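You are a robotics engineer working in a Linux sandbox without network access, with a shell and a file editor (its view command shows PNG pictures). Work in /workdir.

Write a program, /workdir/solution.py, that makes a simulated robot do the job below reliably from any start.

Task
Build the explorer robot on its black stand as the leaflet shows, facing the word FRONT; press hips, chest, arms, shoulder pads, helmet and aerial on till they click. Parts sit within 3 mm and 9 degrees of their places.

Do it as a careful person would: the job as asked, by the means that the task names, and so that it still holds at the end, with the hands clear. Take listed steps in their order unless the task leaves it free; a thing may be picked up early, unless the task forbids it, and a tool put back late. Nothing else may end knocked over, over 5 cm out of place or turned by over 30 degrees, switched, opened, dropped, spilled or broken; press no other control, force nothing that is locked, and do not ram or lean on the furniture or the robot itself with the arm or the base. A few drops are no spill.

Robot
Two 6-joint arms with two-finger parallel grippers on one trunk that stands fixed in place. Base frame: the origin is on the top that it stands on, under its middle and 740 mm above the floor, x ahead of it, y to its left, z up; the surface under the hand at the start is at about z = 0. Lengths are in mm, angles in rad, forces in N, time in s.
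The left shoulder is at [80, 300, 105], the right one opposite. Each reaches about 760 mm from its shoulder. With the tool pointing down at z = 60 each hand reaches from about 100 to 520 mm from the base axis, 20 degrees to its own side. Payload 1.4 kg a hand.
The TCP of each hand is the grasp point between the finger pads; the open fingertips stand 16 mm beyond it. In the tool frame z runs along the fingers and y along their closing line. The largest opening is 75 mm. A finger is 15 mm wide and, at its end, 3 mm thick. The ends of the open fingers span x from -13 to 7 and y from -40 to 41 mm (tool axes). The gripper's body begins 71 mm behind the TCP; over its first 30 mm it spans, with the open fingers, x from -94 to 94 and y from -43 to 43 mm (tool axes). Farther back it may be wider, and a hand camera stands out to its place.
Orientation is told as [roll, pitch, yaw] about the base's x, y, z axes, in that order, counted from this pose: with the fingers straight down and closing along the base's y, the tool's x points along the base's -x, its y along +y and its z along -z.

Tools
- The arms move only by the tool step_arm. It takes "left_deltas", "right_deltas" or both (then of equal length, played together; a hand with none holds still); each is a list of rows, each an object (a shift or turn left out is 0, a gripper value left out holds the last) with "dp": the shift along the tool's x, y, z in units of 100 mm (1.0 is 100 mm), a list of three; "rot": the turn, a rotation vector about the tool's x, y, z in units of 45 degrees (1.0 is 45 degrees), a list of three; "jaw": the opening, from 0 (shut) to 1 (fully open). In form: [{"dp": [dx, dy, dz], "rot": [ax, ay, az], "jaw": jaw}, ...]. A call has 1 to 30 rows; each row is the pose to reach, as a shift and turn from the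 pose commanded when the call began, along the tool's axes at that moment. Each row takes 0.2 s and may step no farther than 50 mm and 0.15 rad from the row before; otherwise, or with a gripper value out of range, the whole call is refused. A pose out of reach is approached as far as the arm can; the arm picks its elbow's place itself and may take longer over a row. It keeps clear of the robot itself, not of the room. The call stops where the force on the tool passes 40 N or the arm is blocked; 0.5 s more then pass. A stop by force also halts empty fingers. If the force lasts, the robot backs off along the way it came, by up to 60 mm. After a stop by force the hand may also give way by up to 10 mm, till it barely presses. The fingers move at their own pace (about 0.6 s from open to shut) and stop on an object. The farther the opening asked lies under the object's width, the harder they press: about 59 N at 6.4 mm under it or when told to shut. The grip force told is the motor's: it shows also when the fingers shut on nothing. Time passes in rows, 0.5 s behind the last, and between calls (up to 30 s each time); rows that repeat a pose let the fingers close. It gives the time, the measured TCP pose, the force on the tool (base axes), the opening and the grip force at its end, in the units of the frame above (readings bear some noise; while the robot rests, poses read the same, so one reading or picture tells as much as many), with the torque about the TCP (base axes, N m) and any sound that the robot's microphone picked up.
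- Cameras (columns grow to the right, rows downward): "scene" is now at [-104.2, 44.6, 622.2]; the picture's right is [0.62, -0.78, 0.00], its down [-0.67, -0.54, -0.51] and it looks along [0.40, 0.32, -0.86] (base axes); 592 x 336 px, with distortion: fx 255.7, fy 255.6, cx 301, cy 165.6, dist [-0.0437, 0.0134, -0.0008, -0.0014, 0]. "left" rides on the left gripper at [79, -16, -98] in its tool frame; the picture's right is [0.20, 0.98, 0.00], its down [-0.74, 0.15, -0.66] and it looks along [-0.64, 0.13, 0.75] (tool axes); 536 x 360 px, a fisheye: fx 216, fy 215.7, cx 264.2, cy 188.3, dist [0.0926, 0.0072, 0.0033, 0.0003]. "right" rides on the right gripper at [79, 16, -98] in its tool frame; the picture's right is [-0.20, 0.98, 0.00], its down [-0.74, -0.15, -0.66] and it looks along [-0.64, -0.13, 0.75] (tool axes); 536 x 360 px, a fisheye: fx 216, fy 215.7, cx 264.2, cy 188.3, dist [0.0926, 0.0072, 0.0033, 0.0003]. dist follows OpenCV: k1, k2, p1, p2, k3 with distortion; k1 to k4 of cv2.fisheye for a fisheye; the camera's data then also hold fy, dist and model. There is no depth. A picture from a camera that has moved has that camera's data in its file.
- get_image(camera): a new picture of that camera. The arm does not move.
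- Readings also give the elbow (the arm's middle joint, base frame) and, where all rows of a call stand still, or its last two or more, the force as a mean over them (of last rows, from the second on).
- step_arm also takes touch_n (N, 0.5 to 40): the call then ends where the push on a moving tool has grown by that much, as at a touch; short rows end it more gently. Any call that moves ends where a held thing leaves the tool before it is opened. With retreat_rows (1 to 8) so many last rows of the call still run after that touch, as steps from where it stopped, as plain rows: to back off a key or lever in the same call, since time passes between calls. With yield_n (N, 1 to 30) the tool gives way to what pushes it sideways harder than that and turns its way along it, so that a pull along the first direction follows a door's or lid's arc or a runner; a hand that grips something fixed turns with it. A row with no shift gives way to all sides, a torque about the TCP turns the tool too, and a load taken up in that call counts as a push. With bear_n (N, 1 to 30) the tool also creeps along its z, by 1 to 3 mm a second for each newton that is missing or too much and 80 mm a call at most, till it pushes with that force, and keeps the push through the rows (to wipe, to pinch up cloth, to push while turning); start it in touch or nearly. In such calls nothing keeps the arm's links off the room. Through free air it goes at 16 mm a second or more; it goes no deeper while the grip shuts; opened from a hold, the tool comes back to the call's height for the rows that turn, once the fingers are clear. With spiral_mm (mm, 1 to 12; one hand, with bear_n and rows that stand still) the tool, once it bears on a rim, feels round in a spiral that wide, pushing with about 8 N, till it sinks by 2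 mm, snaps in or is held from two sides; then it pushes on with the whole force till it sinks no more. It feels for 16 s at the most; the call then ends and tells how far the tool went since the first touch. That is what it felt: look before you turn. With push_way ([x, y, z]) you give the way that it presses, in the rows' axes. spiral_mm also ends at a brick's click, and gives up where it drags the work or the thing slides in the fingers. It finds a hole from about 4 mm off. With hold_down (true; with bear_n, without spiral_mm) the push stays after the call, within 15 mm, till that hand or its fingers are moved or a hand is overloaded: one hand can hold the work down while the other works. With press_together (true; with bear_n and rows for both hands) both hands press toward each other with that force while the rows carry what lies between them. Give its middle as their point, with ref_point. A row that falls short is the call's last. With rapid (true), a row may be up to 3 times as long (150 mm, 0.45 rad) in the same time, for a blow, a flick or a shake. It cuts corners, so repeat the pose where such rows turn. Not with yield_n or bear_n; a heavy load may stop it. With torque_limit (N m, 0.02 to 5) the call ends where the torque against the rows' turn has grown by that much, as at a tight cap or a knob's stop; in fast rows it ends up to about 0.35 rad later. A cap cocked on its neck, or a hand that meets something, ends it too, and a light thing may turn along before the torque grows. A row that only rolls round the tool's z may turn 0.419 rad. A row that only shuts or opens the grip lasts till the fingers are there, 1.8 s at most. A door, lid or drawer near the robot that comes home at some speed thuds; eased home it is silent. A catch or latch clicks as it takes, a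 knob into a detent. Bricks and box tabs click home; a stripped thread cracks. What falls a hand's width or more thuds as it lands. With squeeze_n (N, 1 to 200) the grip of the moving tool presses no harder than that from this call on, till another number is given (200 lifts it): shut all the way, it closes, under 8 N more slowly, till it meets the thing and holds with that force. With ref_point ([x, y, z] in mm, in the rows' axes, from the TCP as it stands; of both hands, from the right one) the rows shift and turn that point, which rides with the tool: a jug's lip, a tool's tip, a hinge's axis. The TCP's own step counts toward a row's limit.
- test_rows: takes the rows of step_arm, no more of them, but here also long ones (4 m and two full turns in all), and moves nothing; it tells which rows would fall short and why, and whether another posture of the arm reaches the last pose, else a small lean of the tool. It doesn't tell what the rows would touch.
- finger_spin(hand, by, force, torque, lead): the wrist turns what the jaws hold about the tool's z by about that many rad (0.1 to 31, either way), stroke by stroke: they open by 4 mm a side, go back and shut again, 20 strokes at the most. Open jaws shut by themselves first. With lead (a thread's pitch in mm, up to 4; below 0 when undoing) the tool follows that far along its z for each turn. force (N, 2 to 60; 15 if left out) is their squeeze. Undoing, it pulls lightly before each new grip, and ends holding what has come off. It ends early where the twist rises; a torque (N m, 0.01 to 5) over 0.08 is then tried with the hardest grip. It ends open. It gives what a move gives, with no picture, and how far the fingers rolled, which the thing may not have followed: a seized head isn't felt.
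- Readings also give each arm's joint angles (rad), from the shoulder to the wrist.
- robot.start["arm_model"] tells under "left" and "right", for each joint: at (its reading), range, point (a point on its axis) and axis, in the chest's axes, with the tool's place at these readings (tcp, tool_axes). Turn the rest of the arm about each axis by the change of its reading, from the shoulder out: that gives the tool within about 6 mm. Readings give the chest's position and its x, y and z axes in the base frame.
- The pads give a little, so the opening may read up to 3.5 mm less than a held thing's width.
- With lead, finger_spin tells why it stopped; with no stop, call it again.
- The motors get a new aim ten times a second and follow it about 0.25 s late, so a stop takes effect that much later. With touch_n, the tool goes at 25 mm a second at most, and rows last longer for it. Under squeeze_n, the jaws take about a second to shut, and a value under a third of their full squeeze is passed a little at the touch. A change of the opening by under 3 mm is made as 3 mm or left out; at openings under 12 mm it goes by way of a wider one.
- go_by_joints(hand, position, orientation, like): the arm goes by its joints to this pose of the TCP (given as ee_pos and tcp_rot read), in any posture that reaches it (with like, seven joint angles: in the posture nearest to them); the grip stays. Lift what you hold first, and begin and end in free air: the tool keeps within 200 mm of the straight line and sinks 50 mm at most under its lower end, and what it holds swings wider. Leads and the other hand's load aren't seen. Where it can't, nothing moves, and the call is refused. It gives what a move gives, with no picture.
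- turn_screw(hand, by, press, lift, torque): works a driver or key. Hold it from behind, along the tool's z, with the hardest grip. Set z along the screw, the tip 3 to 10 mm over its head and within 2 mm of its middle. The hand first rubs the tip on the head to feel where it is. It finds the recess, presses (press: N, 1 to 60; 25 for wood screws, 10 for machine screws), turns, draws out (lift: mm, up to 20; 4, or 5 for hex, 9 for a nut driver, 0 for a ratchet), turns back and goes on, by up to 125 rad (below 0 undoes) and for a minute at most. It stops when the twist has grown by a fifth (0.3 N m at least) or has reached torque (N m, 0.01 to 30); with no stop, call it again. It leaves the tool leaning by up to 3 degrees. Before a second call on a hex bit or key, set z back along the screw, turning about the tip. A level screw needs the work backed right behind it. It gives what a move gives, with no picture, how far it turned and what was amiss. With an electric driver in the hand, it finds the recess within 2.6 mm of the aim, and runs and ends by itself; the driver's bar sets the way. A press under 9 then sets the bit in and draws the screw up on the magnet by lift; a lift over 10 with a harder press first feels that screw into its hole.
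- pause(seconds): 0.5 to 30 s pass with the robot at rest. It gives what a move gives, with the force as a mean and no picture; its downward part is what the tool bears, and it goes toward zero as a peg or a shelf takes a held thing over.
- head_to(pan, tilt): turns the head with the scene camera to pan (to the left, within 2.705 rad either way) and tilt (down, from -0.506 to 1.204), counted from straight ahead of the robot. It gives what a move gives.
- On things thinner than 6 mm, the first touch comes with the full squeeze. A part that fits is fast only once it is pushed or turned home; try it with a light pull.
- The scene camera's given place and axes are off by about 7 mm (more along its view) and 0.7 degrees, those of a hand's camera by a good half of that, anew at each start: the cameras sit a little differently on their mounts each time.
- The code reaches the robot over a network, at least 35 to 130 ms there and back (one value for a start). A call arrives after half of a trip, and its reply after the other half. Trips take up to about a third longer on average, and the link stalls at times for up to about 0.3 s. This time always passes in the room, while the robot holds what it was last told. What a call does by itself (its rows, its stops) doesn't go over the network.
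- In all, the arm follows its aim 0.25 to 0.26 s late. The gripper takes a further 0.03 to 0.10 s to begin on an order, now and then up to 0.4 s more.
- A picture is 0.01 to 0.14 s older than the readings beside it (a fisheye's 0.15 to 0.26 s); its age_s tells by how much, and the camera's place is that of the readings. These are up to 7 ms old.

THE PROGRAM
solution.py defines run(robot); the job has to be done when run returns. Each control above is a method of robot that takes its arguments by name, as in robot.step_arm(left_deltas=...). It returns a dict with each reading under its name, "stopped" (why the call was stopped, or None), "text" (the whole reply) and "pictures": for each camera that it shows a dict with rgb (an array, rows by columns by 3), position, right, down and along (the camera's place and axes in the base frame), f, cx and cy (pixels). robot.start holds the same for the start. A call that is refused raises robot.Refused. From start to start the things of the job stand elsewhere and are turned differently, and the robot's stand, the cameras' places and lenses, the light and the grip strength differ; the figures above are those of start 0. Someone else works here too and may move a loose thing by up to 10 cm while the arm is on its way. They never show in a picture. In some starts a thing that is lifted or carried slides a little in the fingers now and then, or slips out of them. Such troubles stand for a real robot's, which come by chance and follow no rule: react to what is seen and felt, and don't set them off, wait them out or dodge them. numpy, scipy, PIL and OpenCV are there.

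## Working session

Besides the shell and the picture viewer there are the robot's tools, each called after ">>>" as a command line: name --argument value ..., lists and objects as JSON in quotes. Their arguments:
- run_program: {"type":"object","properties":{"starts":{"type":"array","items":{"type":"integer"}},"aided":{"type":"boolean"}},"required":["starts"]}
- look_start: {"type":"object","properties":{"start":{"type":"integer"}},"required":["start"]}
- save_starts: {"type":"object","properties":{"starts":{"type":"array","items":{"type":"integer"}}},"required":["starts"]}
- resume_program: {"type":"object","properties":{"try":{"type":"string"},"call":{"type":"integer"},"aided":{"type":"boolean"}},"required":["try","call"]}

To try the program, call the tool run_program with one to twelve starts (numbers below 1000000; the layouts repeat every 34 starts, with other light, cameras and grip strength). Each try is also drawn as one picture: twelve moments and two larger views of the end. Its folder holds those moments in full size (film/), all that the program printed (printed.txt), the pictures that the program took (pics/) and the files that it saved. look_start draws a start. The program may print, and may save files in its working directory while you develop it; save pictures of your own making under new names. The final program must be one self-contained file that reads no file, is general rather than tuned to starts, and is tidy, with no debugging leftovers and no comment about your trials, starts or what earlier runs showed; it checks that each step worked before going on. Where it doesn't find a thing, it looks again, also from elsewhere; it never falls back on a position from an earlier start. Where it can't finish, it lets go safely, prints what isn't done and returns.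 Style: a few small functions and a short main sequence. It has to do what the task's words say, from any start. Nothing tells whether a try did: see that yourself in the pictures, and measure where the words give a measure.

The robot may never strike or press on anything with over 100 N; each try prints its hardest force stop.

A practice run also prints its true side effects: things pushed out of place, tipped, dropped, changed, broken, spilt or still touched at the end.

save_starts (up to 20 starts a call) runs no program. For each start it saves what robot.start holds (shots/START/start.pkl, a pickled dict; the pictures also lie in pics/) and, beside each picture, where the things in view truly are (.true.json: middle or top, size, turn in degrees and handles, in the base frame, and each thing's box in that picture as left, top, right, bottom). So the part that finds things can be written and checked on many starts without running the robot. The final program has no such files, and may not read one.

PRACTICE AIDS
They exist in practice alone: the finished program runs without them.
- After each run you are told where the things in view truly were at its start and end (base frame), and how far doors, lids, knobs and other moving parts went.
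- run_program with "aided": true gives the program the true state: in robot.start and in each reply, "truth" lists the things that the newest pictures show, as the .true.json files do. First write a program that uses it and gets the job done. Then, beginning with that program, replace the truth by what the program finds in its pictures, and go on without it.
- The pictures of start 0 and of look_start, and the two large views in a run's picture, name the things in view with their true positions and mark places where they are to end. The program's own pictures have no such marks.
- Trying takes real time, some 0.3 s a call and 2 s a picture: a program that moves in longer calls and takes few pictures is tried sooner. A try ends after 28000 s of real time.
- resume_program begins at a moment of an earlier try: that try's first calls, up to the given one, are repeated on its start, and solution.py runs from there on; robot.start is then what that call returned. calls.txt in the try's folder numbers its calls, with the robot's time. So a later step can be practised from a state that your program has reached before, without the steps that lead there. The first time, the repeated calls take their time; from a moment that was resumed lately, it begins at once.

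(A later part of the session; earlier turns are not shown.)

```bash
cd /workdir; wc -l *.py | tail -70
```

```text
    54 dev.py
    65 devrun.py
     5 ed.py
    13 exp.py
    47 ffit.py
   111 fit.py
   335 job.py
   317 job_021.py
   305 job_old.py
   138 kin.py
    17 kin0.py
    60 kin_old.py
     9 lg.py
    40 look.py
    67 mfit.py
    51 mods.py
     7 mont.py
    24 off.py
   117 parts.py
   107 plan.py
   168 planner.py
   159 planner_old.py
   203 scene.py
   103 shapes.py
    20 show.py
     8 snd.py
    11 solution.py
     8 st.py
    14 t1.py
    26 t10.py
    24 t11.py
    20 t12.py
    16 t13.py
    14 t14.py
    15 t15.py
     9 t16.py
    37 t2.py
    20 t20.py
     9 t21.py
    32 t22.py
    17 t23.py
    19 t24.py
    20 t25.py
    17 t26.py
    29 t27.py
     2 t28.py
    13 t29.py
    20 t3.py
     9 t30.py
     3 t31.py
    13 t32.py
     3 t33.py
     6 t34.py
    10 t35.py
    13 t36.py
    12 t37.py
     7 t38.py
    12 t39.py
    23 t4.py
    13 t40.py
     8 t41.py
    13 t42.py
    14 t43.py
    23 t5.py
    26 t6.py
     9 t7.py
    14 t8.py
    22 t9.py
    15 util.py
  3786 total
```

```bash
cd /workdir; cat job.py
```

```text
from planner import *

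class Handler(Planner):
    """Picking parts up, putting them down, and bringing them within easy reach."""

    def measure(self, thing, span=6):
        """Fits a thing that stands about where it is thought to in a new picture; tells if it is there."""
        pic, was = self.look(), thing.pose
        others = self.near(thing, [pic])
        quality = settle_any_way(thing, [View(pic, others)], others, span)
        note("  seen", thing.kind.name, quality, difference(thing.pose, was) * [1, 1, 1, 57, 57, 57])
        if thing.kind.round:
            thing.pose = thing.pose @ pose(rz(rotvec(inv(thing.pose) @ was)[2]))
        thing.pose = thing.pose if quality > .025 else was
        return quality > .025

    def approach(self, thing, planner):
        """Brings the open hand before a thing and measures it from there, till the plan holds for where it truly is."""
        for _ in range(3):
            plan, was = planner(), thing.pose
            if not plan:
                raise Trouble(f"there is no way to grip the {thing.kind.name}")
            note("  plan", plan.cost, "w", plan.width, "lean", np.degrees(np.arctan2(-plan.before[2, 0], -plan.before[2, 2])))
            self.doing = [was @ plan.first]
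            self.travel(plan.before, plan.opening)
            if not self.measure(thing) or self.stale:
                raise Trouble(f"the {thing.kind.name} or a part near it is not where it was")
            if np.abs(difference(thing.pose, was) / [5, 5, 5, .15, .15, .15]).max() < 1:
                return plan
        raise Trouble(f"the {thing.kind.name} cannot be measured")

    def grip(self, thing, planner):
        arm, plan = self.arm, self.approach(thing, planner)
        self.doing = [thing.pose @ plan.first, plan.goal @ plan.last]
        arm.slide(self.doing[0])
        arm.jaw(plan.width - 7)
        if not arm.holds() or abs(arm.width + 1 - plan.width) > 3.5:
            raise Trouble(f"the grip on the {thing.kind.name} is wrong")
        pic = self.look()
        was, y = thing.pose, unit(pic.tool[:3, 1] * [1, 1, 0])
        info, ahead = thing.freedom.copy(), np.cross(y, Z)
        info[:3, :3] += 8 * np.outer(ahead, ahead)
        thing.pose = pose(p=y * ((pic.tool - was @ plan.first)[:3, 3] @ y)) @ was
        thing.pose, share, _ = refine(thing.shape, thing.pose, [pic], info, self.near(thing, [pic]))
        self.held, self.in_hand = thing, inv(pic.tool) @ thing.pose @ plan.first @ inv(plan.last)
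        note("  gripped", arm.width - plan.width, "share", share, "in hand", difference(self.in_hand, inv(plan.last)) * [1, 1, 1, 57, 57, 57])
        return plan

    def lift(self):
        self.arm.rise(45 if self.held.pose[2, 3] > 2 and self.held.upright else 25)

    def fit_held(self, pic):
        """Measures anew where the held part lies in the hand; it may have slid down or swung between the fingers."""
        shape, T = self.held.shape, pic.tool @ self.in_hand
        self.held.pose, others, hinge = T, self.near(self.held, [pic]), pic.tool[:3, 1]
        ray = unit(apply(T, shape.middle) - pic.pose[:3, 3])
        firm, loose = np.diag([1, 1, 1, 1e5, 1e5, 1e5]), np.diag([.1, .1, .1, 1e5, 1e5, 1e5])
        firm[:3, :3] += 100 * np.outer(ray, ray)
        loose[:3, :3] += 3 * np.outer(ray, ray)
        loose[3:, 3:] -= (1e5 - 30) * np.outer(hinge, hinge)
        U, share, _ = refine(shape, T, [pic], firm, others)
        V = search(shape, T, [pic], np.array([np.r_[Z, 0 * Z], np.r_[0 * Z, hinge]]), (10, .25), others, pic.tool[:3, 3], 12)
        V, better, _ = refine(shape, V, [pic], loose, others)
        if better > 1.25 * share:
            note("  SLID", share, better, difference(V, T) * [1, 1, 1, 57, 57, 57])
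            U, share = V, better
        self.held.pose, self.in_hand = U, inv(pic.tool) @ U
        pic.blockers = pic.blockers + [(shape, U)]
        if share < .08:
            raise Trouble(f"the {self.held.kind.name} has shifted in the hand")
        return share

    def let_go(self, T, opening):
        arm, thing = self.arm, self.held
        thing.pose, self.held = T, None
        arm.send([arm.aim] * 2, opening)
        self.draw_back(thing)

    def draw_back(self, *touched):
        arm = self.arm
        for need in (1.4, 0, -2):
            out = way_out(arm, arm.tool(), arm.width, self.obstacles(*touched * (need < 1)), need)
            if out is not None:
                return arm.slide(out)
        arm.follow(np.linspace(arm.q, way_clear(arm, self.obstacles()), 6)[1:])

    def put_down(self, goal, opening):
        self.arm.slide(lifted(goal, -1.5) @ inv(self.in_hand), 4)
        self.let_go(goal, opening)

    def move(self, thing, goal):
        plan = self.grip(thing, lambda: self.plan_move(thing, goal))
        self.lift()
        self.travel(lifted(goal, 18) @ inv(self.in_hand))
        self.fit_held(self.look())
        self.put_down(goal, plan.ending)
        if not self.measure(thing):
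            raise Trouble(f"the {thing.kind.name} does not stand where it was put")

    def set_aside(self):
        """Puts the held part down wherever that is easiest."""
        thing, G = self.held, inv(self.in_hand)
        places = self.places(thing) or self.places(Thing(thing.kind, pose(rx(1))))
        for k in np.argsort(comfort(self.arm, np.reshape(places, (-1, 4, 4)) @ G))[:60]:
            access = self.access(thing, places[k], G, self.arm.width)
            if access:
                self.travel(lifted(places[k], 18) @ G)
                return self.put_down(places[k], access[1])
        raise Trouble(f"there is no place for the {thing.kind.name}")

    def drag(self, thing, plan):
        """Draws a thing nearer by a pinch, and finds it again."""
        arm = self.arm
        first, last = self.doing = thing.pose @ plan.first, thing.pose @ plan.last
        self.travel(plan.before, plan.opening)
        self.look()
        if self.stale:
            raise Trouble(f"the {thing.kind.name} or a part near it is not where it was")
        arm.slide(first, 6)
        arm.jaw(0)
        note("  pinch", thing.kind.name, plan.cost, "tilt", first[2, 1], "tip z", apply(first, [1, 0, 14.7])[2], plan.width, arm.width, "by", np.linalg.norm((last - first)[:3, 3]))
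        arm.slide(lifted(last, 5))
        arm.slide(last)
        arm.jaw(plan.opening)
        thing.pose = last @ inv(plan.first)
        self.draw_back(thing)
        self.take_stock(self.look_at(thing.middle), True, [thing])
        if self.missing():
            raise Trouble(f"the {thing.kind.name} is not where it was drawn to")

    def look_at(self, place):
        """Two pictures of a place, from the left and from the right."""
        (azimuth, radius), pics = self.bearing(place), []
        for side in (-1, 1):
            for _ in range(200):
                shift, back, up, lean = self.dice.uniform((3, 10, 20, 0), (14, 130, 140, 45))
                T = self.arm.cal.trunk() @ about_base(azimuth + side * shift, max(radius - back, 130), place[2] + up, lean)
                q = self.arm.joints(T)
                if (margin(q) > .05 and q[2] > .4 and unit(apply(inv(T @ LENS), place))[2] > .85
                        and clearance(self.arm, q, OPEN, self.obstacles(), far=26) > 25):
                    self.travel(T, OPEN)
                    pics.append(self.look())
                    break
        return pics

    def fetch(self, thing, limit=120, depth=0):
        """One move that helps to get a thing to a handy place: its own, or that of a part in the way. Tells if there was one."""
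        plan = self.way_to(thing)
        blocker = None if plan or depth > 2 else self.blocker(thing)
        if blocker and self.fetch(blocker, depth=depth + 1):
            return True
        plan = plan or self.way_to(thing, 25)
        if plan and plan.goal is None:
            self.drag(thing, plan)
        elif plan and (plan := self.plan_regrasp(thing, limit)):
            self.move(thing, plan.goal)
        return bool(plan)

    def look_ahead(self):
        """Once the legs are on, fetches the far parts before the growing figure stands in the arm's way."""
        step = len(self.built)
        for kind, *_ in STEPS[step + 1:] if step > 5 else ():
            for _ in range(8):
                far = [t for t in self.loose() if t.kind is kind and self.radius(t) > 470 and (
                    self.turn_of(t) > 9 and (step > 8 or self.way_to(t, 10)) or not self.imagined(step + 1, t, True).way_to(t, 10))]
                if not (far and self.fetch(far[0])):
                    break

class Job(Handler):
    """Mounting the parts, step by step."""

    def level(self, seat):
        """Where the held part's mouth is, from its place on the figure."""
        return apply(inv(seat.at()) @ self.arm.tool() @ self.in_hand, seat.kind.mouth) - seat.kind.mouth

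    def sight(self, seat):
        """Measures the held part and the part that takes it in one picture."""
        support, pic = seat.support, self.look()
        share = self.fit_held(pic)
        was = support.pose
        support.pose, share2, _ = refine(support.shape, was, [pic], np.diag([3, 3, 1e4, 1e7, 1e7, 1e3]), self.near(support, [pic]))
        note("  S", share, share2, difference(support.pose, was)[[0, 1, 5]] * [1, 1, 57], "at", self.level(seat) - [0, 0, seat.entry],
             "rot", rotvec(inv(seat.at()) @ self.arm.tool() @ self.in_hand) * 57)

    def engage(self, seat, error):
        """Lines the held part up over its place and lowers it till it has found its way."""
        arm, kind, entry = self.arm, seat.kind, seat.entry
        goal = lambda: pose(p=-.4 * arm.outward()) @ seat.at(entry) @ pose(p=error) @ kind.lean @ inv(self.in_hand)
        point = lambda: apply(self.in_hand, kind.mouth)
        height = lambda: self.level(seat)[2] - entry
        self.sight(seat)
        q = arm.joints(goal())
        q[1] -= 10 / np.linalg.norm(jac(arm.q, point())[:3, 1])
        above = arm.tool(q)
        arm.slide(above, 5)
        arm.nudge(above, point(), .8)
        if height() > 6:
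            arm.sink(height() - 4, point())
        for _ in range(3):
            self.sight(seat)
            miss = arm.miss(goal(), point())[1]
            note("    miss", miss, arm.rounds)
            if np.abs(miss[1:]).max() < .55:
                break
            arm.nudge(goal(), point())
        arm.sink(height() + 3, point(), 4)
        note("  engaged", self.level(seat) - [0, 0, entry], np.array(arm.reply["left_wrist_force"]))
        if height() > -4 or arm.reply["left_wrist_force"][2] > 3:
            base, out = arm.slack(), arm.outward()
            for sideways in (-out, np.cross(Z, out), out, -np.cross(Z, out), 0 * out):
                arm.push(base, point(), 2 * sideways - 5 * Z)
                if height() < -min(7, entry - 2):
                    break
            arm.send([arm.slack()] * 2)
            note("  coaxed", sideways, self.level(seat) - [0, 0, entry], np.array(arm.reply["left_wrist_force"]))
        return height() < -4

    def thread(self, seat):
        """Carries the held part to its peg or hole and gets it started there."""
        self.lift()
        self.travel(seat.at(seat.entry + 20) @ seat.kind.lean @ inv(self.in_hand))
        for error, way in zip([0, 0] + [1.5] * 4 + [2.5] * 4, np.radians([0, 0, 120, 30, 210, 300, 75, 345, 165, 255])):
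            if self.engage(seat, rz(way) @ X * error):
                return
            self.arm.rise(18, 5)
        raise Trouble(f"the {seat.kind.name} does not find its place")

    def press(self, seat):
        """Presses the held part down, harder and harder, till it clicks.

        A push on a shoulder aims between the legs, also while it eases, so as not to lever the hips off."""
        arm, aside = self.arm, np.sign(seat.offset[0])
        base, point = arm.aim.copy(), apply(self.in_hand, seat.kind.mouth)
        for force in (10, 14, 17, 20, 22, 24, 26, 29, 32, 36) if aside else (12, 38, 44) if seat.kind in (HIPS, CHEST) else (10, 16, 22, 26, 30, 36):
            inward = -min(.45 * force, 10.5) * aside * seat.at()[:3, 0]
            arm.push(base, point, inward - force * Z)
            if self.clicked():
                break
        note("  press", force, self.level(seat), np.array(arm.reply["left_wrist_force"]), arm.snaps, arm.pops, "rot", rotvec(inv(seat.at()) @ self.arm.tool() @ self.in_hand) * 57)
        arm.push(base, point, .8 * inward - 7 * Z)
        arm.send([base] * 2)

    def clicked(self):
        """Whether a click has been heard in the present step, if one is due."""
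        return not self.seat().click or self.arm.snaps > self.snaps_before

    def unclicked(self):
        """How many joints, up to that of the present step, are not heard to be home."""
        return max(0, sum(step[-1] for step in STEPS[:len(self.built) + 1]) - self.arm.snaps + self.arm.pops)

    def mount(self, thing, seat):
        arm, started = self.arm, seat.height_of(thing) is not None
        plan = self.grip(thing, lambda: self.plan_mount(thing, seat))
        if not started:
            self.thread(seat)
        top = min(self.level(seat)[2], seat.entry - 7)
        for height in np.linspace(top, plan.ending, int(abs(top - plan.ending) / 40) + 2)[1:]:
            arm.slide(pose(p=-.8 * arm.outward()) @ seat.at(height) @ inv(self.in_hand), 6)
            note("  down", self.level(seat), np.array(arm.reply["left_wrist_force"]), "rot", rotvec(inv(seat.at()) @ self.arm.tool() @ self.in_hand) * 57)
        if seat.click:
            self.press(seat)
        self.let_go(seat.at(), plan.width + 8)
        self.check(thing, seat)

    def check(self, thing, seat):
        """Looks whether a part sits in its place; if so, the step is done."""
        pic = self.look()
        others = self.near(thing, [pic])
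        T = search(thing.shape, seat.at(), [pic], np.eye(6)[[2]], [12], others, steps=12)
        T, share, _ = refine(thing.shape, T, [pic], np.diag([3, 3, .1, 1e4, 1e4, 30]), others)
        off = difference(T, seat.at())
        note("  mounted", share, off * [1, 1, 1, 57, 57, 57])
        low = off[2] < 2.5 + 2 * (seat.click + self.unclicked())
        thing.pose = seat.at(0 if low else off[2]) @ pose(rz(off[5] * (not thing.kind.round)))
        if share < .08 or not low or not self.clicked():
            raise Trouble(f"the {thing.kind.name} is not home")
        self.built.append(thing)

    def build(self):
        """Mounts the next part, fetching it first if it cannot be mounted from where it is."""
        self.look_ahead()
        for limit in (12, 16, 16, 20, 30, 30, 30, 30):
            seat = self.seat()
            parts = [t for t in self.loose() if t.kind is seat.kind]
            started = [t for t in parts if seat.height_of(t) is not None]
            options = [(self.plan_mount(t, seat, 30), t) for t in started or parts]
            if not options:
                raise Trouble(f"no {seat.kind.name} is to be seen")
            plan, thing = min(options, key=lambda o: o[0].cost if o[0] else 99 - o[1].upright)
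            if plan and (started or plan.cost < limit or not self.fetch(thing, 2 * plan.cost)):
                return self.mount(thing, seat)
            if not plan and (started or not self.fetch(thing)):
                break
        raise Trouble(f"the {seat.kind.name} cannot be brought to its place")

    def free_hand(self):
        arm, thing, seat = self.arm, self.held, self.seat()
        if thing and arm.holds():
            thing.pose = arm.tool() @ self.in_hand
            if seat.height_of(thing) is None:
                arm.rise(20)
                return self.set_aside()
            return self.let_go(thing.pose, arm.width + 9)
        if thing:
            self.things.remove(thing)
            self.held = None
        if clearance(arm, arm.q, arm.width, self.obstacles(), far=16) < 15:
            arm.jaw(max(arm.opening, arm.width + 12))
            self.draw_back(*self.loose())

    def recover(self):
        """Frees the hand and looks at everything anew, the place of the next part too."""
        seat = self.all(STAND) and self.seat()
        self.free_hand()
        self.survey(self.look_at(apply(seat.at(seat.entry / 2), seat.kind.shape.middle)) if seat else [])
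        for thing in self.all(seat.kind) if seat else ():
            if thing not in self.built and (seat.height_of(thing) or 9) < 2.5 and self.clicked():
                thing.pose = seat.at()
                return self.built.append(thing)

    def complete(self, step):
        """Does one step of the leaflet, trying again after any trouble. Tells whether it is done."""
        self.snaps_before, self.arm.shunned = self.arm.snaps, []
        for attempt in range(10):
            try:
                self.doing = []
                if attempt or self.stale or self.missing():
                    self.recover()
                if len(self.built) == step:
                    self.build()
                return True
            except Trouble as trouble:
                print(f"step {step + 1}: {trouble}")
                self.arm.shunned += self.doing
        return False
```

```bash
cd /workdir; cat planner.py plan.py bench.py
```

```text
from bench import *

Plan = namedtuple("Plan", "cost first last width opening before ending goal")

def cheapest_chain(costs):
    """Costs are by pose (the start, the end, then any places on the table) and grasp. Gives the cost of the best way
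    from start to end, and its pairs of pose and grasp. If there are places, it leads over one to three of them."""
    to_go, layers, ways = costs[1], [], []
    for _ in range(3 if len(costs) > 2 else 1):
        if len(costs) > 2:
            leaving = costs[2:] + to_go
            arriving = costs[2:] + leaving.min(1)[:, None] + 10
            layers.insert(0, (arriving.argmin(0), leaving.argmin(1)))
            to_go = arriving.min(0)
        k = (costs[0] + to_go).argmin()
        total, way = costs[0, k] + to_go[k], [(0, k)]
        for place_of, grasp_from in layers:
            n = place_of[k]
            way += [(n + 2, k), (n + 2, grasp_from[n])]
            k = grasp_from[n]
        ways.append((total, way + [(1, k)]))
    return min(ways)

class Planner(Bench):
    """Chooses grasps, and places on the table where a part can be gripped anew."""

    def access(self, thing, at, G, width):
        """How the open hand gets at a thing that stands at a pose: cost, opening and the pose that it comes from."""
        others, T = self.obstacles(thing), at @ G
        q = self.arm.joints(T)
        for extra, need, cost in ((26, 5, 0), (16, 3, 1), (10, 1.5, 4)):
            opening = min(width + extra, OPEN)
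            if margin(q) > .04 and clearance(self.arm, q, opening, others, floor=need - 1, far=need + .1) > need:
                before = way_out(self.arm, T, opening, others + [(thing.shape, at)], 1.4)
                if before is not None:
                    return cost, opening, before

    def release(self, thing, seat, G, width):
        """How far above its seat a part held thus has to be let go: cost and height."""
        others = self.obstacles(thing)
        free = lambda h: min(clearance(self.arm, self.arm.joints(seat.at(h) @ G), w, others, far=6) for w in (width, width + 8))
        poses = [seat.at() @ G, seat.at(seat.entry + 20) @ G, seat.at(seat.entry + 20) @ seat.kind.lean @ G]
        if comfort(self.arm, np.array(poses)).max() == np.inf or free(seat.entry) < 2:
            return None
        for height in range(0, 1 if seat.click else min(53, int(seat.entry) - 6), 4):
            gap = free(height)
            if gap > (4 if height > 8 else 1.5) and way_out(self.arm, seat.at(height) @ G, width + 8, others, 1.4) is not None:
                return height / 15 + (6 - gap), height

    def choose(self, thing, end, finish, limit, places=()):
        """The first move of the best way that brings a thing to the pose end, where finish(G, width) has to agree to the grasp."""
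        holds, spins, poses = grasps(thing.kind), thing.kind.spins, [thing.pose, end, *places]
        plain = np.array([g.G for g in holds])
        costs = np.array([[comfort(self.arm, T @ S @ plain) for S in spins] for T in poses], np.float32)
        costs += [g.drawback / 2 for g in holds]
        costs[1] *= 2 if places else 1
        least, found = costs.min(1), {}
        while len(found) < 4000:
            total, way = cheapest_chain(least)
            way = [(n, costs[n, :, k].argmin(), k) for n, k in way]
            unchecked = [link for link in way[-1:] + way if link not in found]
            if total > limit:
                return None
            if not unchecked:
                (_, i, k), (n, j, _) = way[:2]
                return Plan(total, spins[i] @ plain[k], spins[j] @ plain[k], holds[k].width, *found[way[0]][1:], found[way[1]][1], poses[n])
            n, i, k = link = unchecked[0]
            G, width = spins[i] @ plain[k], holds[k].width
            found[link] = holds[k].fits and (finish(G, width) if n == 1 else self.access(thing, poses[n], G, width))
            costs[link if holds[k].fits else (..., k)] += found[link][0] - (1 if places else .2) if found[link] else np.inf
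            least[:, k] = costs[:, :, k].min(1)

    def plan_mount(self, thing, seat, limit=50):
        return self.choose(thing, seat.at(seat.entry), lambda G, width: self.release(thing, seat, G, width), limit)

    def plan_move(self, thing, goal, limit=50):
        return self.choose(thing, goal, lambda G, width: self.access(thing, goal, G, width), limit)

    def plan_regrasp(self, thing, limit=120):
        """The move to a place on the table from which the thing will be easier to mount."""
        later, places = self.imagined(self.turn_of(thing), thing), self.places(thing)
        seat = later.seat()
        return places and self.choose(thing, seat.at(seat.entry), lambda G, width: later.release(thing, seat, G, width), limit, places)

    def spots(self, thing):
        """A few free places in front of the arm, the roomiest and handiest first."""
        trunk, found, spots = self.arm.cal.trunk(), [], []
        for radius, azimuth in itertools.product(range(170, 460, 35), range(-45, 44, 8)):
            p = np.r_[apply(trunk, about_base(azimuth, radius, 0, 0)[:3, 3])[:2], MAT_TOP]
            column = p + [[0, 0, z] for z in (5, 30, 60, 120, 160)]
            room = min(shape.gap(T, column).min() for shape, T in self.obstacles(thing)) - thing.shape.radius
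            if room > 8:
                found.append((min(room, 60) / 15 - abs(radius - 270) / 60 - abs(azimuth) / 20, tuple(p)))
        for _, spot in sorted(found, reverse=True):
            if all(np.linalg.norm(np.subtract(spot, other)) > 60 for other in spots):
                spots.append(spot)
        return spots[:4]

    def places(self, thing):
        """Poses in which the thing could be set down; one that stands is kept standing."""
        kind, spots = thing.kind, self.spots(thing)
        rests = [T for T, lean in kind.rests if (lean > .15 if T[2, 2] > .99 else lean > .11 and not thing.upright)][:8]
        return [pose(rz(yaw), spot) @ pose(p=-apply(T, kind.shape.middle) * [1, 1, 0]) @ T for spot in spots for T in rests
                for yaw in np.radians(np.arange(0, 360 / (kind.turns if T[2, 2] > .99 else 1), 20))]

    def imagined(self, steps, thing, alone=False):
        """The bench as it will be when so many steps are done; if alone, without loose parts but this thing."""
        twin = copy.copy(self)
        twin.things, twin.built = list(self.things), list(self.built)
        while len(twin.built) < steps:
            part = Thing(twin.seat().kind, twin.seat().at())
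            used = [t for t in twin.loose() if t.kind is part.kind and t is not thing][:1]
            twin.things = [t for t in twin.things if t not in used] + [part]
            twin.built.append(part)
        twin.things = [t for t in twin.things if not alone or t is thing or t not in twin.loose()]
        return twin

    def turn_of(self, thing):
        return next(k for k in range(len(self.built), len(STEPS)) if STEPS[k][0] is thing.kind)

    def bearing(self, point):
        """Azimuth (degrees) and distance of a point from the arm's base."""
        x, y, _ = apply(inv(self.arm.cal.trunk()), point) - BASE
        return np.degrees(np.arctan2(y, x)), np.hypot(x, y)

    def radius(self, thing):
        return self.bearing(thing.middle)[1]

    def way_to(self, thing, limit=14):
        """A grasp that lifts the thing, or else a pinch that draws it nearer."""
        return self.choose(thing, thing.pose, lambda G, width: (0, 0), limit) or (self.radius(thing) > 450 and self.pinch(thing, limit))

    def pinches(self, thing):
        """Tool poses, up to the very end of the arm's reach, that catch some of a thing between the fingertips."""
        x, y, _ = thing.middle - apply(self.arm.cal.trunk(), BASE)
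        filling, found = apply(thing.pose, thing.kind.inside), []
        for slant, lean, twist, height in itertools.product((0, -7, 7, -14, 14), range(44, 68, 3), range(0, -36, -5), range(8, 34, 3)):
            R = tool(np.degrees(np.arctan2(y, x)) + slant, lean) @ rz(np.radians(twist))
            poses = np.array([pose(R, thing.middle * [1, 1, 0] + height * Z - R @ [1, 0, 14.7])] * 17)
            poses[:, :3, 3] += np.outer(range(10, -24, -2), unit(R[:, 2] * [1, 1, 0]))
            for T in poses[ik(inv(self.arm.cal.trunk()) @ poses)[:, 2] - self.arm.cal.x[2] > .38][:1]:
                local = apply(inv(T), filling)
                caught = local[(np.abs(local[:, 0]) < 4.5) & (np.abs(local[:, 2] - 3) < 10)]
                if len(caught) > 30:
                    low, high = np.percentile(caught, [3, 97], axis=0)
                    cost = max(0, 15 - (high - low)[2]) + 12 * abs(R[2, 1]) + max(0, 8 - (high - low)[0]) + abs(slant) / 14
                    found.append((cost, T @ pose(p=Y * (low + high)[1] / 2), (high - low)[1]))
        return sorted(found, key=lambda option: option[0])

    def pinch(self, thing, limit):
        """The best free pinch; the plan's last pose is where the tool draws the thing to."""
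        arm = self.arm
        free = lambda q, opening, others, need: margin(q) > .05 and clearance(arm, q, opening, others, far=need + .1, floor=need - 2) > need
        for cost, T, width in self.pinches(thing):
            if cost < limit and width < OPEN - 20 and free(arm.joints(T), width + 20, self.obstacles(), 2):
                way = between(T, pose(p=-140 * unit(T[:3, 2] * [1, 1, 0])) @ T, 14.1)
                way = list(itertools.takewhile(lambda U: free(arm.joints(lifted(U, 2)), width + 20, self.obstacles(thing), 4), way))
                before = way_out(arm, T, width + 20, self.obstacles(), 2)
                if before is not None and len(way) > 4:
                    return Plan(cost, inv(thing.pose) @ T, inv(thing.pose) @ way[-2], width, width + 20, before, None, None)

    def blocker(self, thing):
        """The nearest loose part that keeps the hand from a thing."""
        plan = self.imagined(len(self.built), thing, True).way_to(thing, 25)
        poses = [thing.pose @ plan.first, thing.pose @ plan.last, plan.before] if plan else []
        blockers = [t for t in self.loose() if t is not thing
                    and any(clearance(self.arm, self.arm.joints(T), plan.opening, [(t.shape, t.pose)], floor=20) < 6 for T in poses)]
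        return min(blockers, key=self.radius, default=None)
from arm import *


def distance(a, A, b, B, far):
    """The gap between two shapes, told up to far."""
    if np.linalg.norm(apply(A, a.middle) - apply(B, b.middle)) > a.radius + b.radius + far:
        return far
    for one, T, two, U in ((a, A, b, B), (b, B, a, A)):
        dots = apply(inv(U) @ T, one.dots)
        dots = dots[((dots > two.low - far) & (dots < two.high + far)).all(1)]
        if len(dots):
            far = min(far, two.gap(np.eye(4), dots).min())
    return far

def clearance(arm, q, width, obstacles, held=None, far=8.0, floor=0.0):
    """How near the arm at these joint angles, and what it holds (shape, pose in the tool), come to the table and the obstacles."""
    T = arm.tool(q)
    balls, radii = links(q)
    balls = apply(arm.cal.trunk(), balls)
    bodies = [(gripper(round(width)), T), (WRIST, T)] + ([(held[0], T @ held[1])] if held else [])
    gap = min(far, *[apply(U, shape.points)[:, 2].min() + floor for shape, U in bodies])
    for other, V in obstacles:
        if other is not BODY and (np.linalg.norm(balls - apply(V, other.middle), axis=1) - radii).min() < other.radius + far:
            gap = min(gap, (other.gap(V, balls) - radii).min())
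        for shape, U in bodies:
            gap = min(gap, distance(shape, U, other, V, max(gap, 0)))
        if gap < 0:
            break
    return gap

def route(arm, goal, width, obstacles, held=None):
    """Corners of a free way in joint space from where the arm is to goal, or None."""
    ends = [(arm.tool(q), clearance(arm, q, width, obstacles, held, 20)) for q in (arm.q, goal)]

    def free(a, b):
        n = int(np.abs(b - a) @ [500, 500, 400, 250, 200, 120] / 25) + 1
        for k in np.random.default_rng(0).permutation(n) + .5:
            q = a + (b - a) * k / n
            need = min([20] + [gap - 3 + .15 * np.linalg.norm(difference(arm.tool(q), T) * [1, 1, 1, 100, 100, 100]) for T, gap in ends])
            if clearance(arm, q, width, obstacles, held, need + .1) < need:
                return False
        return True

    rng = np.random.default_rng(1)
    for attempt in range(60):
        height = (0, 90, 130, 180, 240, 300, 360)[attempt] if attempt < 7 else rng.uniform(100, 380)
        way = [arm.q, raised(arm.q, height), raised(goal, height), goal]
        if attempt >= 7:
            via = (way[1] + way[2]) / 2 + rng.normal(0, .25, 6)
            way = [arm.q] + way[1:2] * rng.integers(2) + [np.clip(via, LIMITS[:, 0] + .1, LIMITS[:, 1] - .1)] + way[2:3] * rng.integers(2) + [goal]
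        if all(free(a, b) for a, b in zip(way, way[1:])):
            for k in (len(way) - 2, 1):
                if 0 < k < len(way) - 1 and free(way[k - 1], way[k + 1]):
                    del way[k]
            return way[1:]

class Grasp:
    """The tool's pose in a part's frame."""

    def __init__(self, kind, G, width, drawback):
        self.kind, self.G, self.width, self.drawback = kind, G, width, drawback

    @cached_property
    def fits(self):
        """Whether the hand keeps clear of the rest of the part."""
        near = lambda shape: distance(shape, self.G, self.kind.shape, np.eye(4), 5)
        return near(gripper(round(self.width + 1))) > -.2 and near(gripper(round(self.width + 10))) > 2.5 and near(WRIST) > 4

@lru_cache(None)
def grasps(kind):
    found = []
    for point, axis, width, drawback in kind.grips:
        for y in (axis, -axis)[:1 if kind.round else 2]:
            for lean in np.radians(range(0, 360, 4)):
                z = Rot.from_rotvec(y * lean).apply([0, 0, -1])
                for depth, cost in ((3, 0), (8, 1), (12, 5)):
                    G = pose(np.array([np.cross(y, z), y, z]).T, point - z * depth)
                    rise = max(0, 2.5 - apply(G, gripper(20).points[:16])[:, 2].min())
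                    found.append(Grasp(kind, lifted(G, rise), width, drawback + cost + rise / 5))
    return found

def comfort(arm, poses):
    """How awkward each of these tool poses is for the arm and its camera."""
    q, up = ik(inv(arm.cal.trunk()) @ poses) - arm.cal.x[:6], poses[:, 2]
    lowest = (up[:, :3] @ np.vstack([gripper(20).points[:16], WRIST.points[:8]]).T).min(1) + up[:, 3]
    lean, room = np.degrees(np.arctan2(-up[:, 0], -up[:, 2])), margin(q)
    cost = ((lean - 30) / 20) ** 2 + 6 * np.abs(up[:, 1]) + 3 * np.maximum(0, 1 - room / .3) + 3 * np.maximum(0, 2 - q[:, 2] / .4)
    cost += np.maximum(0, 55 - up @ LENS[:, 3]) / 10 + (q[:, 5] / 1.6) ** 2
    for T in arm.shunned:
        cost += 4 * np.exp(-(((poses - T) * [6, 6, 6, .03]) ** 2).sum((1, 2)) / 4)
    return np.where((room > .06) & (q[:, 2] > .41) & (lowest > 1) & (up[:, 2] < -.2) & (np.abs(up[:, 1]) < .5) & (up[:, 0] < .8), cost, np.inf)

def way_out(arm, T, width, obstacles, need, length=40):
    """A pose to which the open hand can draw back straight from T, or None."""
    back = -T[:3, 2]
    for way in (back, unit(back + [0, 0, 1]), np.array([0, 0, 1.]), unit(back * [1, 1, .2])):
        end = pose(p=way * length) @ T
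        path = [arm.joints(U) for U in between(T, end, 14)]
        if all(margin(q) > .04 and q[2] > .33 and clearance(arm, q, width, obstacles, far=need + .1) > need for q in path):
            return end

def way_clear(arm, obstacles):
    """Joint angles a short way off, in the direction in which the hand gets clear of things best."""
    J = jac(arm.q) * np.array([1, 1, 1, 60, 60, 60])[:, None]
    ways = unit(np.random.default_rng(0).normal(size=(120, 6)) * [1, 1, 1, .3, .3, .3]) * 35
    ends = np.clip(arm.q + ways @ J @ np.linalg.inv(J.T @ J + 100 * np.eye(6)), LIMITS[:, 0] + .04, LIMITS[:, 1] - .04)
    return max(ends, key=lambda end: sum(clearance(arm, q, arm.width, obstacles, far=15) for q in np.linspace(arm.q, end, 5)[1:]))
from plan import *

def note(*words):
    print(*[np.round(w, 2) if isinstance(w, (float, np.ndarray)) else w for w in words])

def about_base(azimuth, radius, z, pitch, twist=0, roll=0):
    return pose(tool(azimuth, pitch, roll) @ rz(np.radians(twist)), rz(np.radians(azimuth)) @ [radius, 0, 0] + [60, 300, z])

# Tool poses about the arm's base from which its camera sees the whole work area.
SURVEY = np.array([(8, 290, 185, 14, 0, 0), (-12, 250, 185, 12, 10, 0), (-38, 240, 185, 12, -10, 8), (-62, 300, 170, 10, 15, -8),
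                   (-72, 190, 140, 0, 0, 0), (-45, 140, 130, 0, -20, 0), (-5, 150, 135, 0, -30, 10), (28, 250, 180, 12, -25, 0),
                   (34, 400, 180, 20, -30, -10), (22, 480, 195, 34, 0, 0), (6, 440, 200, 30, 15, 8), (-20, 360, 205, 22, 45, 0)])

class Seat:
    """A part's place on the thing that takes it."""

    def __init__(self, kind, support, offset, entry, click, facing):
        self.kind, self.support, self.offset, self.entry, self.click, self.facing = kind, support, offset, entry, click, facing

    def at(self, height=0.0):
        """The part's pose so high above its place; within the play of its peg it faces as the stand does."""
        T = self.support.pose @ pose(p=self.offset)
        return lifted(T @ pose(rz(np.clip(difference(self.facing.pose, T)[5], -.07, .07))), height)

    def height_of(self, thing):
        """How high above this place a thing is that has started on its peg or in its hole; else None."""
        x, y, z = apply(inv(self.at()) @ thing.pose, self.kind.mouth) - self.kind.mouth
        return z if thing.kind is self.kind and thing.upright and np.hypot(x, y) < 5 and -15 < z < self.entry - 3 else None

class Bench:
    """What stands where, and the arm's ways between it."""

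    def __init__(self, robot):
        self.arm, self.dice = Arm(robot), np.random.default_rng(0)
        self.things, self.built, self.held, self.in_hand, self.stale = [], [], None, None, False

    def all(self, kind):
        return [t for t in self.things if t.kind is kind]

    def loose(self):
        return [t for t in self.things if t.kind.grips and t not in self.built and t is not self.held]

    def seat(self):
        """The place of the next part."""
        kind, support, *fit = STEPS[len(self.built)]
        stand = self.all(STAND)[0]
        return Seat(kind, stand if support is None else self.built[support], *fit, stand)

    def obstacles(self, *but):
        return [(t.shape, t.pose) for t in self.things if t not in but and t is not self.held] + [(BODY, self.arm.cal.trunk())]

    def near(self, thing, pics):
        return in_the_way(self.obstacles(thing), thing.shape, thing.pose, pics)

    def travel(self, T, opening=None):
        arm = self.arm
        arm.fix = np.eye(4)
        goal = arm.joints(T)
        load = self.held and (self.held.shape, self.in_hand)
        way = route(arm, goal, max(arm.width, opening or 0), self.obstacles(), load) if margin(goal) > 0 else None
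        if way is None:
            raise Trouble("no free way")
        path = []
        for a, b in zip([arm.q] + way, way):
            n = int(np.abs(b - a) @ [500, 500, 400, 250, 200, 120] / 45) + 1
            path += [a + (b - a) * k / n for k in range(1, n + 1)]
        arm.follow(path, opening)

    def look(self):
        """A picture; where it shows bare table in a thing's place, the bench is marked for a new survey."""
        pic = self.arm.look()
        for thing in self.loose():
            uv, _, _, area = pixels_over(pic, thing.shape, thing.pose, 200)
            if len(uv) * area > 200 and np.median(likeness(sample(pic.tints, uv)[:, None], np.array([MAT, WOOD]), 1).max(1)) > .6:
                note("  gone?", thing.kind.name, len(uv) * area)
                self.stale = True
        return pic

    def first_survey(self):
        arm, pics = self.arm, []
        arm.follow([raised(arm.q, height) for height in (140, 160, 180)], rest=0)
        for k, place in enumerate(SURVEY):
            arm.follow([ik(about_base(*place))], (50, 25, 8, 35, 75)[k % 5])
            pics.append(arm.snap())
        self.take_stock(arm.calibrate(pics), False)

    def survey(self, pics):
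        """Looks over the work area again, from other places than before, adding to these pictures."""
        arm = self.arm
        nearer = lambda place: np.linalg.norm(about_base(*place)[:3, 3] - arm.tool()[:3, 3])
        for place in np.roll(SURVEY, -np.argmin([nearer(place) for place in SURVEY]), 0):
            for _ in range(12):
                T = arm.cal.trunk() @ about_base(*place + self.dice.uniform(-1, 1, 6) * [10, 50, 25, 8, 25, 10])
                q = arm.joints(T)
                if margin(q) > .05 and clearance(arm, q, OPEN, self.obstacles(), far=31) > 30:
                    self.travel(T, self.dice.choice([5, 40, OPEN]))
                    pics.append(arm.look())
                    break
        self.take_stock(pics, True)

    def take_stock(self, pics, fallen, doubted=None):
        """Keeps the things that the pictures still show in their places, and looks for all others."""
        self.stale = False
        body = [(BODY, self.arm.cal.trunk())]
        scene = Scene(pics, body + [(t.shape, t.pose) for t in self.built])
        was, self.things = self.things, list(self.built)
        for thing in was:
            if thing not in self.built and (thing.kind is LEAFLET or thing not in (doubted or was) or scene.confirms(thing, was)):
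                self.things.append(scene.add(thing))
        if not self.all(STAND):
            self.things += scene.find([STAND], 80, 6)
        if self.all(STAND) and not self.all(LEAFLET):
            self.things += scene.find_leaflet(self.all(STAND)[0])
        if fallen and self.all(STAND) and (seat := self.seat()).kind in self.missing():
            self.things += scene.find_among(seat.kind, [seat.at(height) for height in np.arange(0, seat.entry, 3)])
        self.things += scene.find([kind for kind in self.missing() if kind not in (STAND, LEAFLET, FLAG, LANTERN)])
        for rack, kind in itertools.product(self.all(RACK), {FLAG, LANTERN} & set(self.missing())):
            self.things += scene.find_among(kind, [rack.pose @ pose(rz(yaw), (0, y, RACK_FLOOR)) for y in (-32, 32)
                                                   for yaw in np.radians(np.arange(0, 360 / kind.turns, 15))])
        if fallen:
            self.things += scene.find([kind for kind in self.missing() if kind.grips], 16, 12, True)
        for thing in set(self.loose()) - set(was) if self.all(STAND) else ():
            if thing.upright:
                period = 2 * np.pi / thing.kind.turns
                thing.pose = thing.pose @ pose(rz(period * np.rint(difference(self.all(STAND)[0].pose, thing.pose)[5] / period)))
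        note("found", len(self.things), "missing", [kind.name for kind in self.missing()])

    def missing(self):
        kinds = [STAND, LEAFLET, RACK] + [step[0] for step in STEPS]
        for thing in self.things:
            kinds.remove(thing.kind)
        return kinds
```

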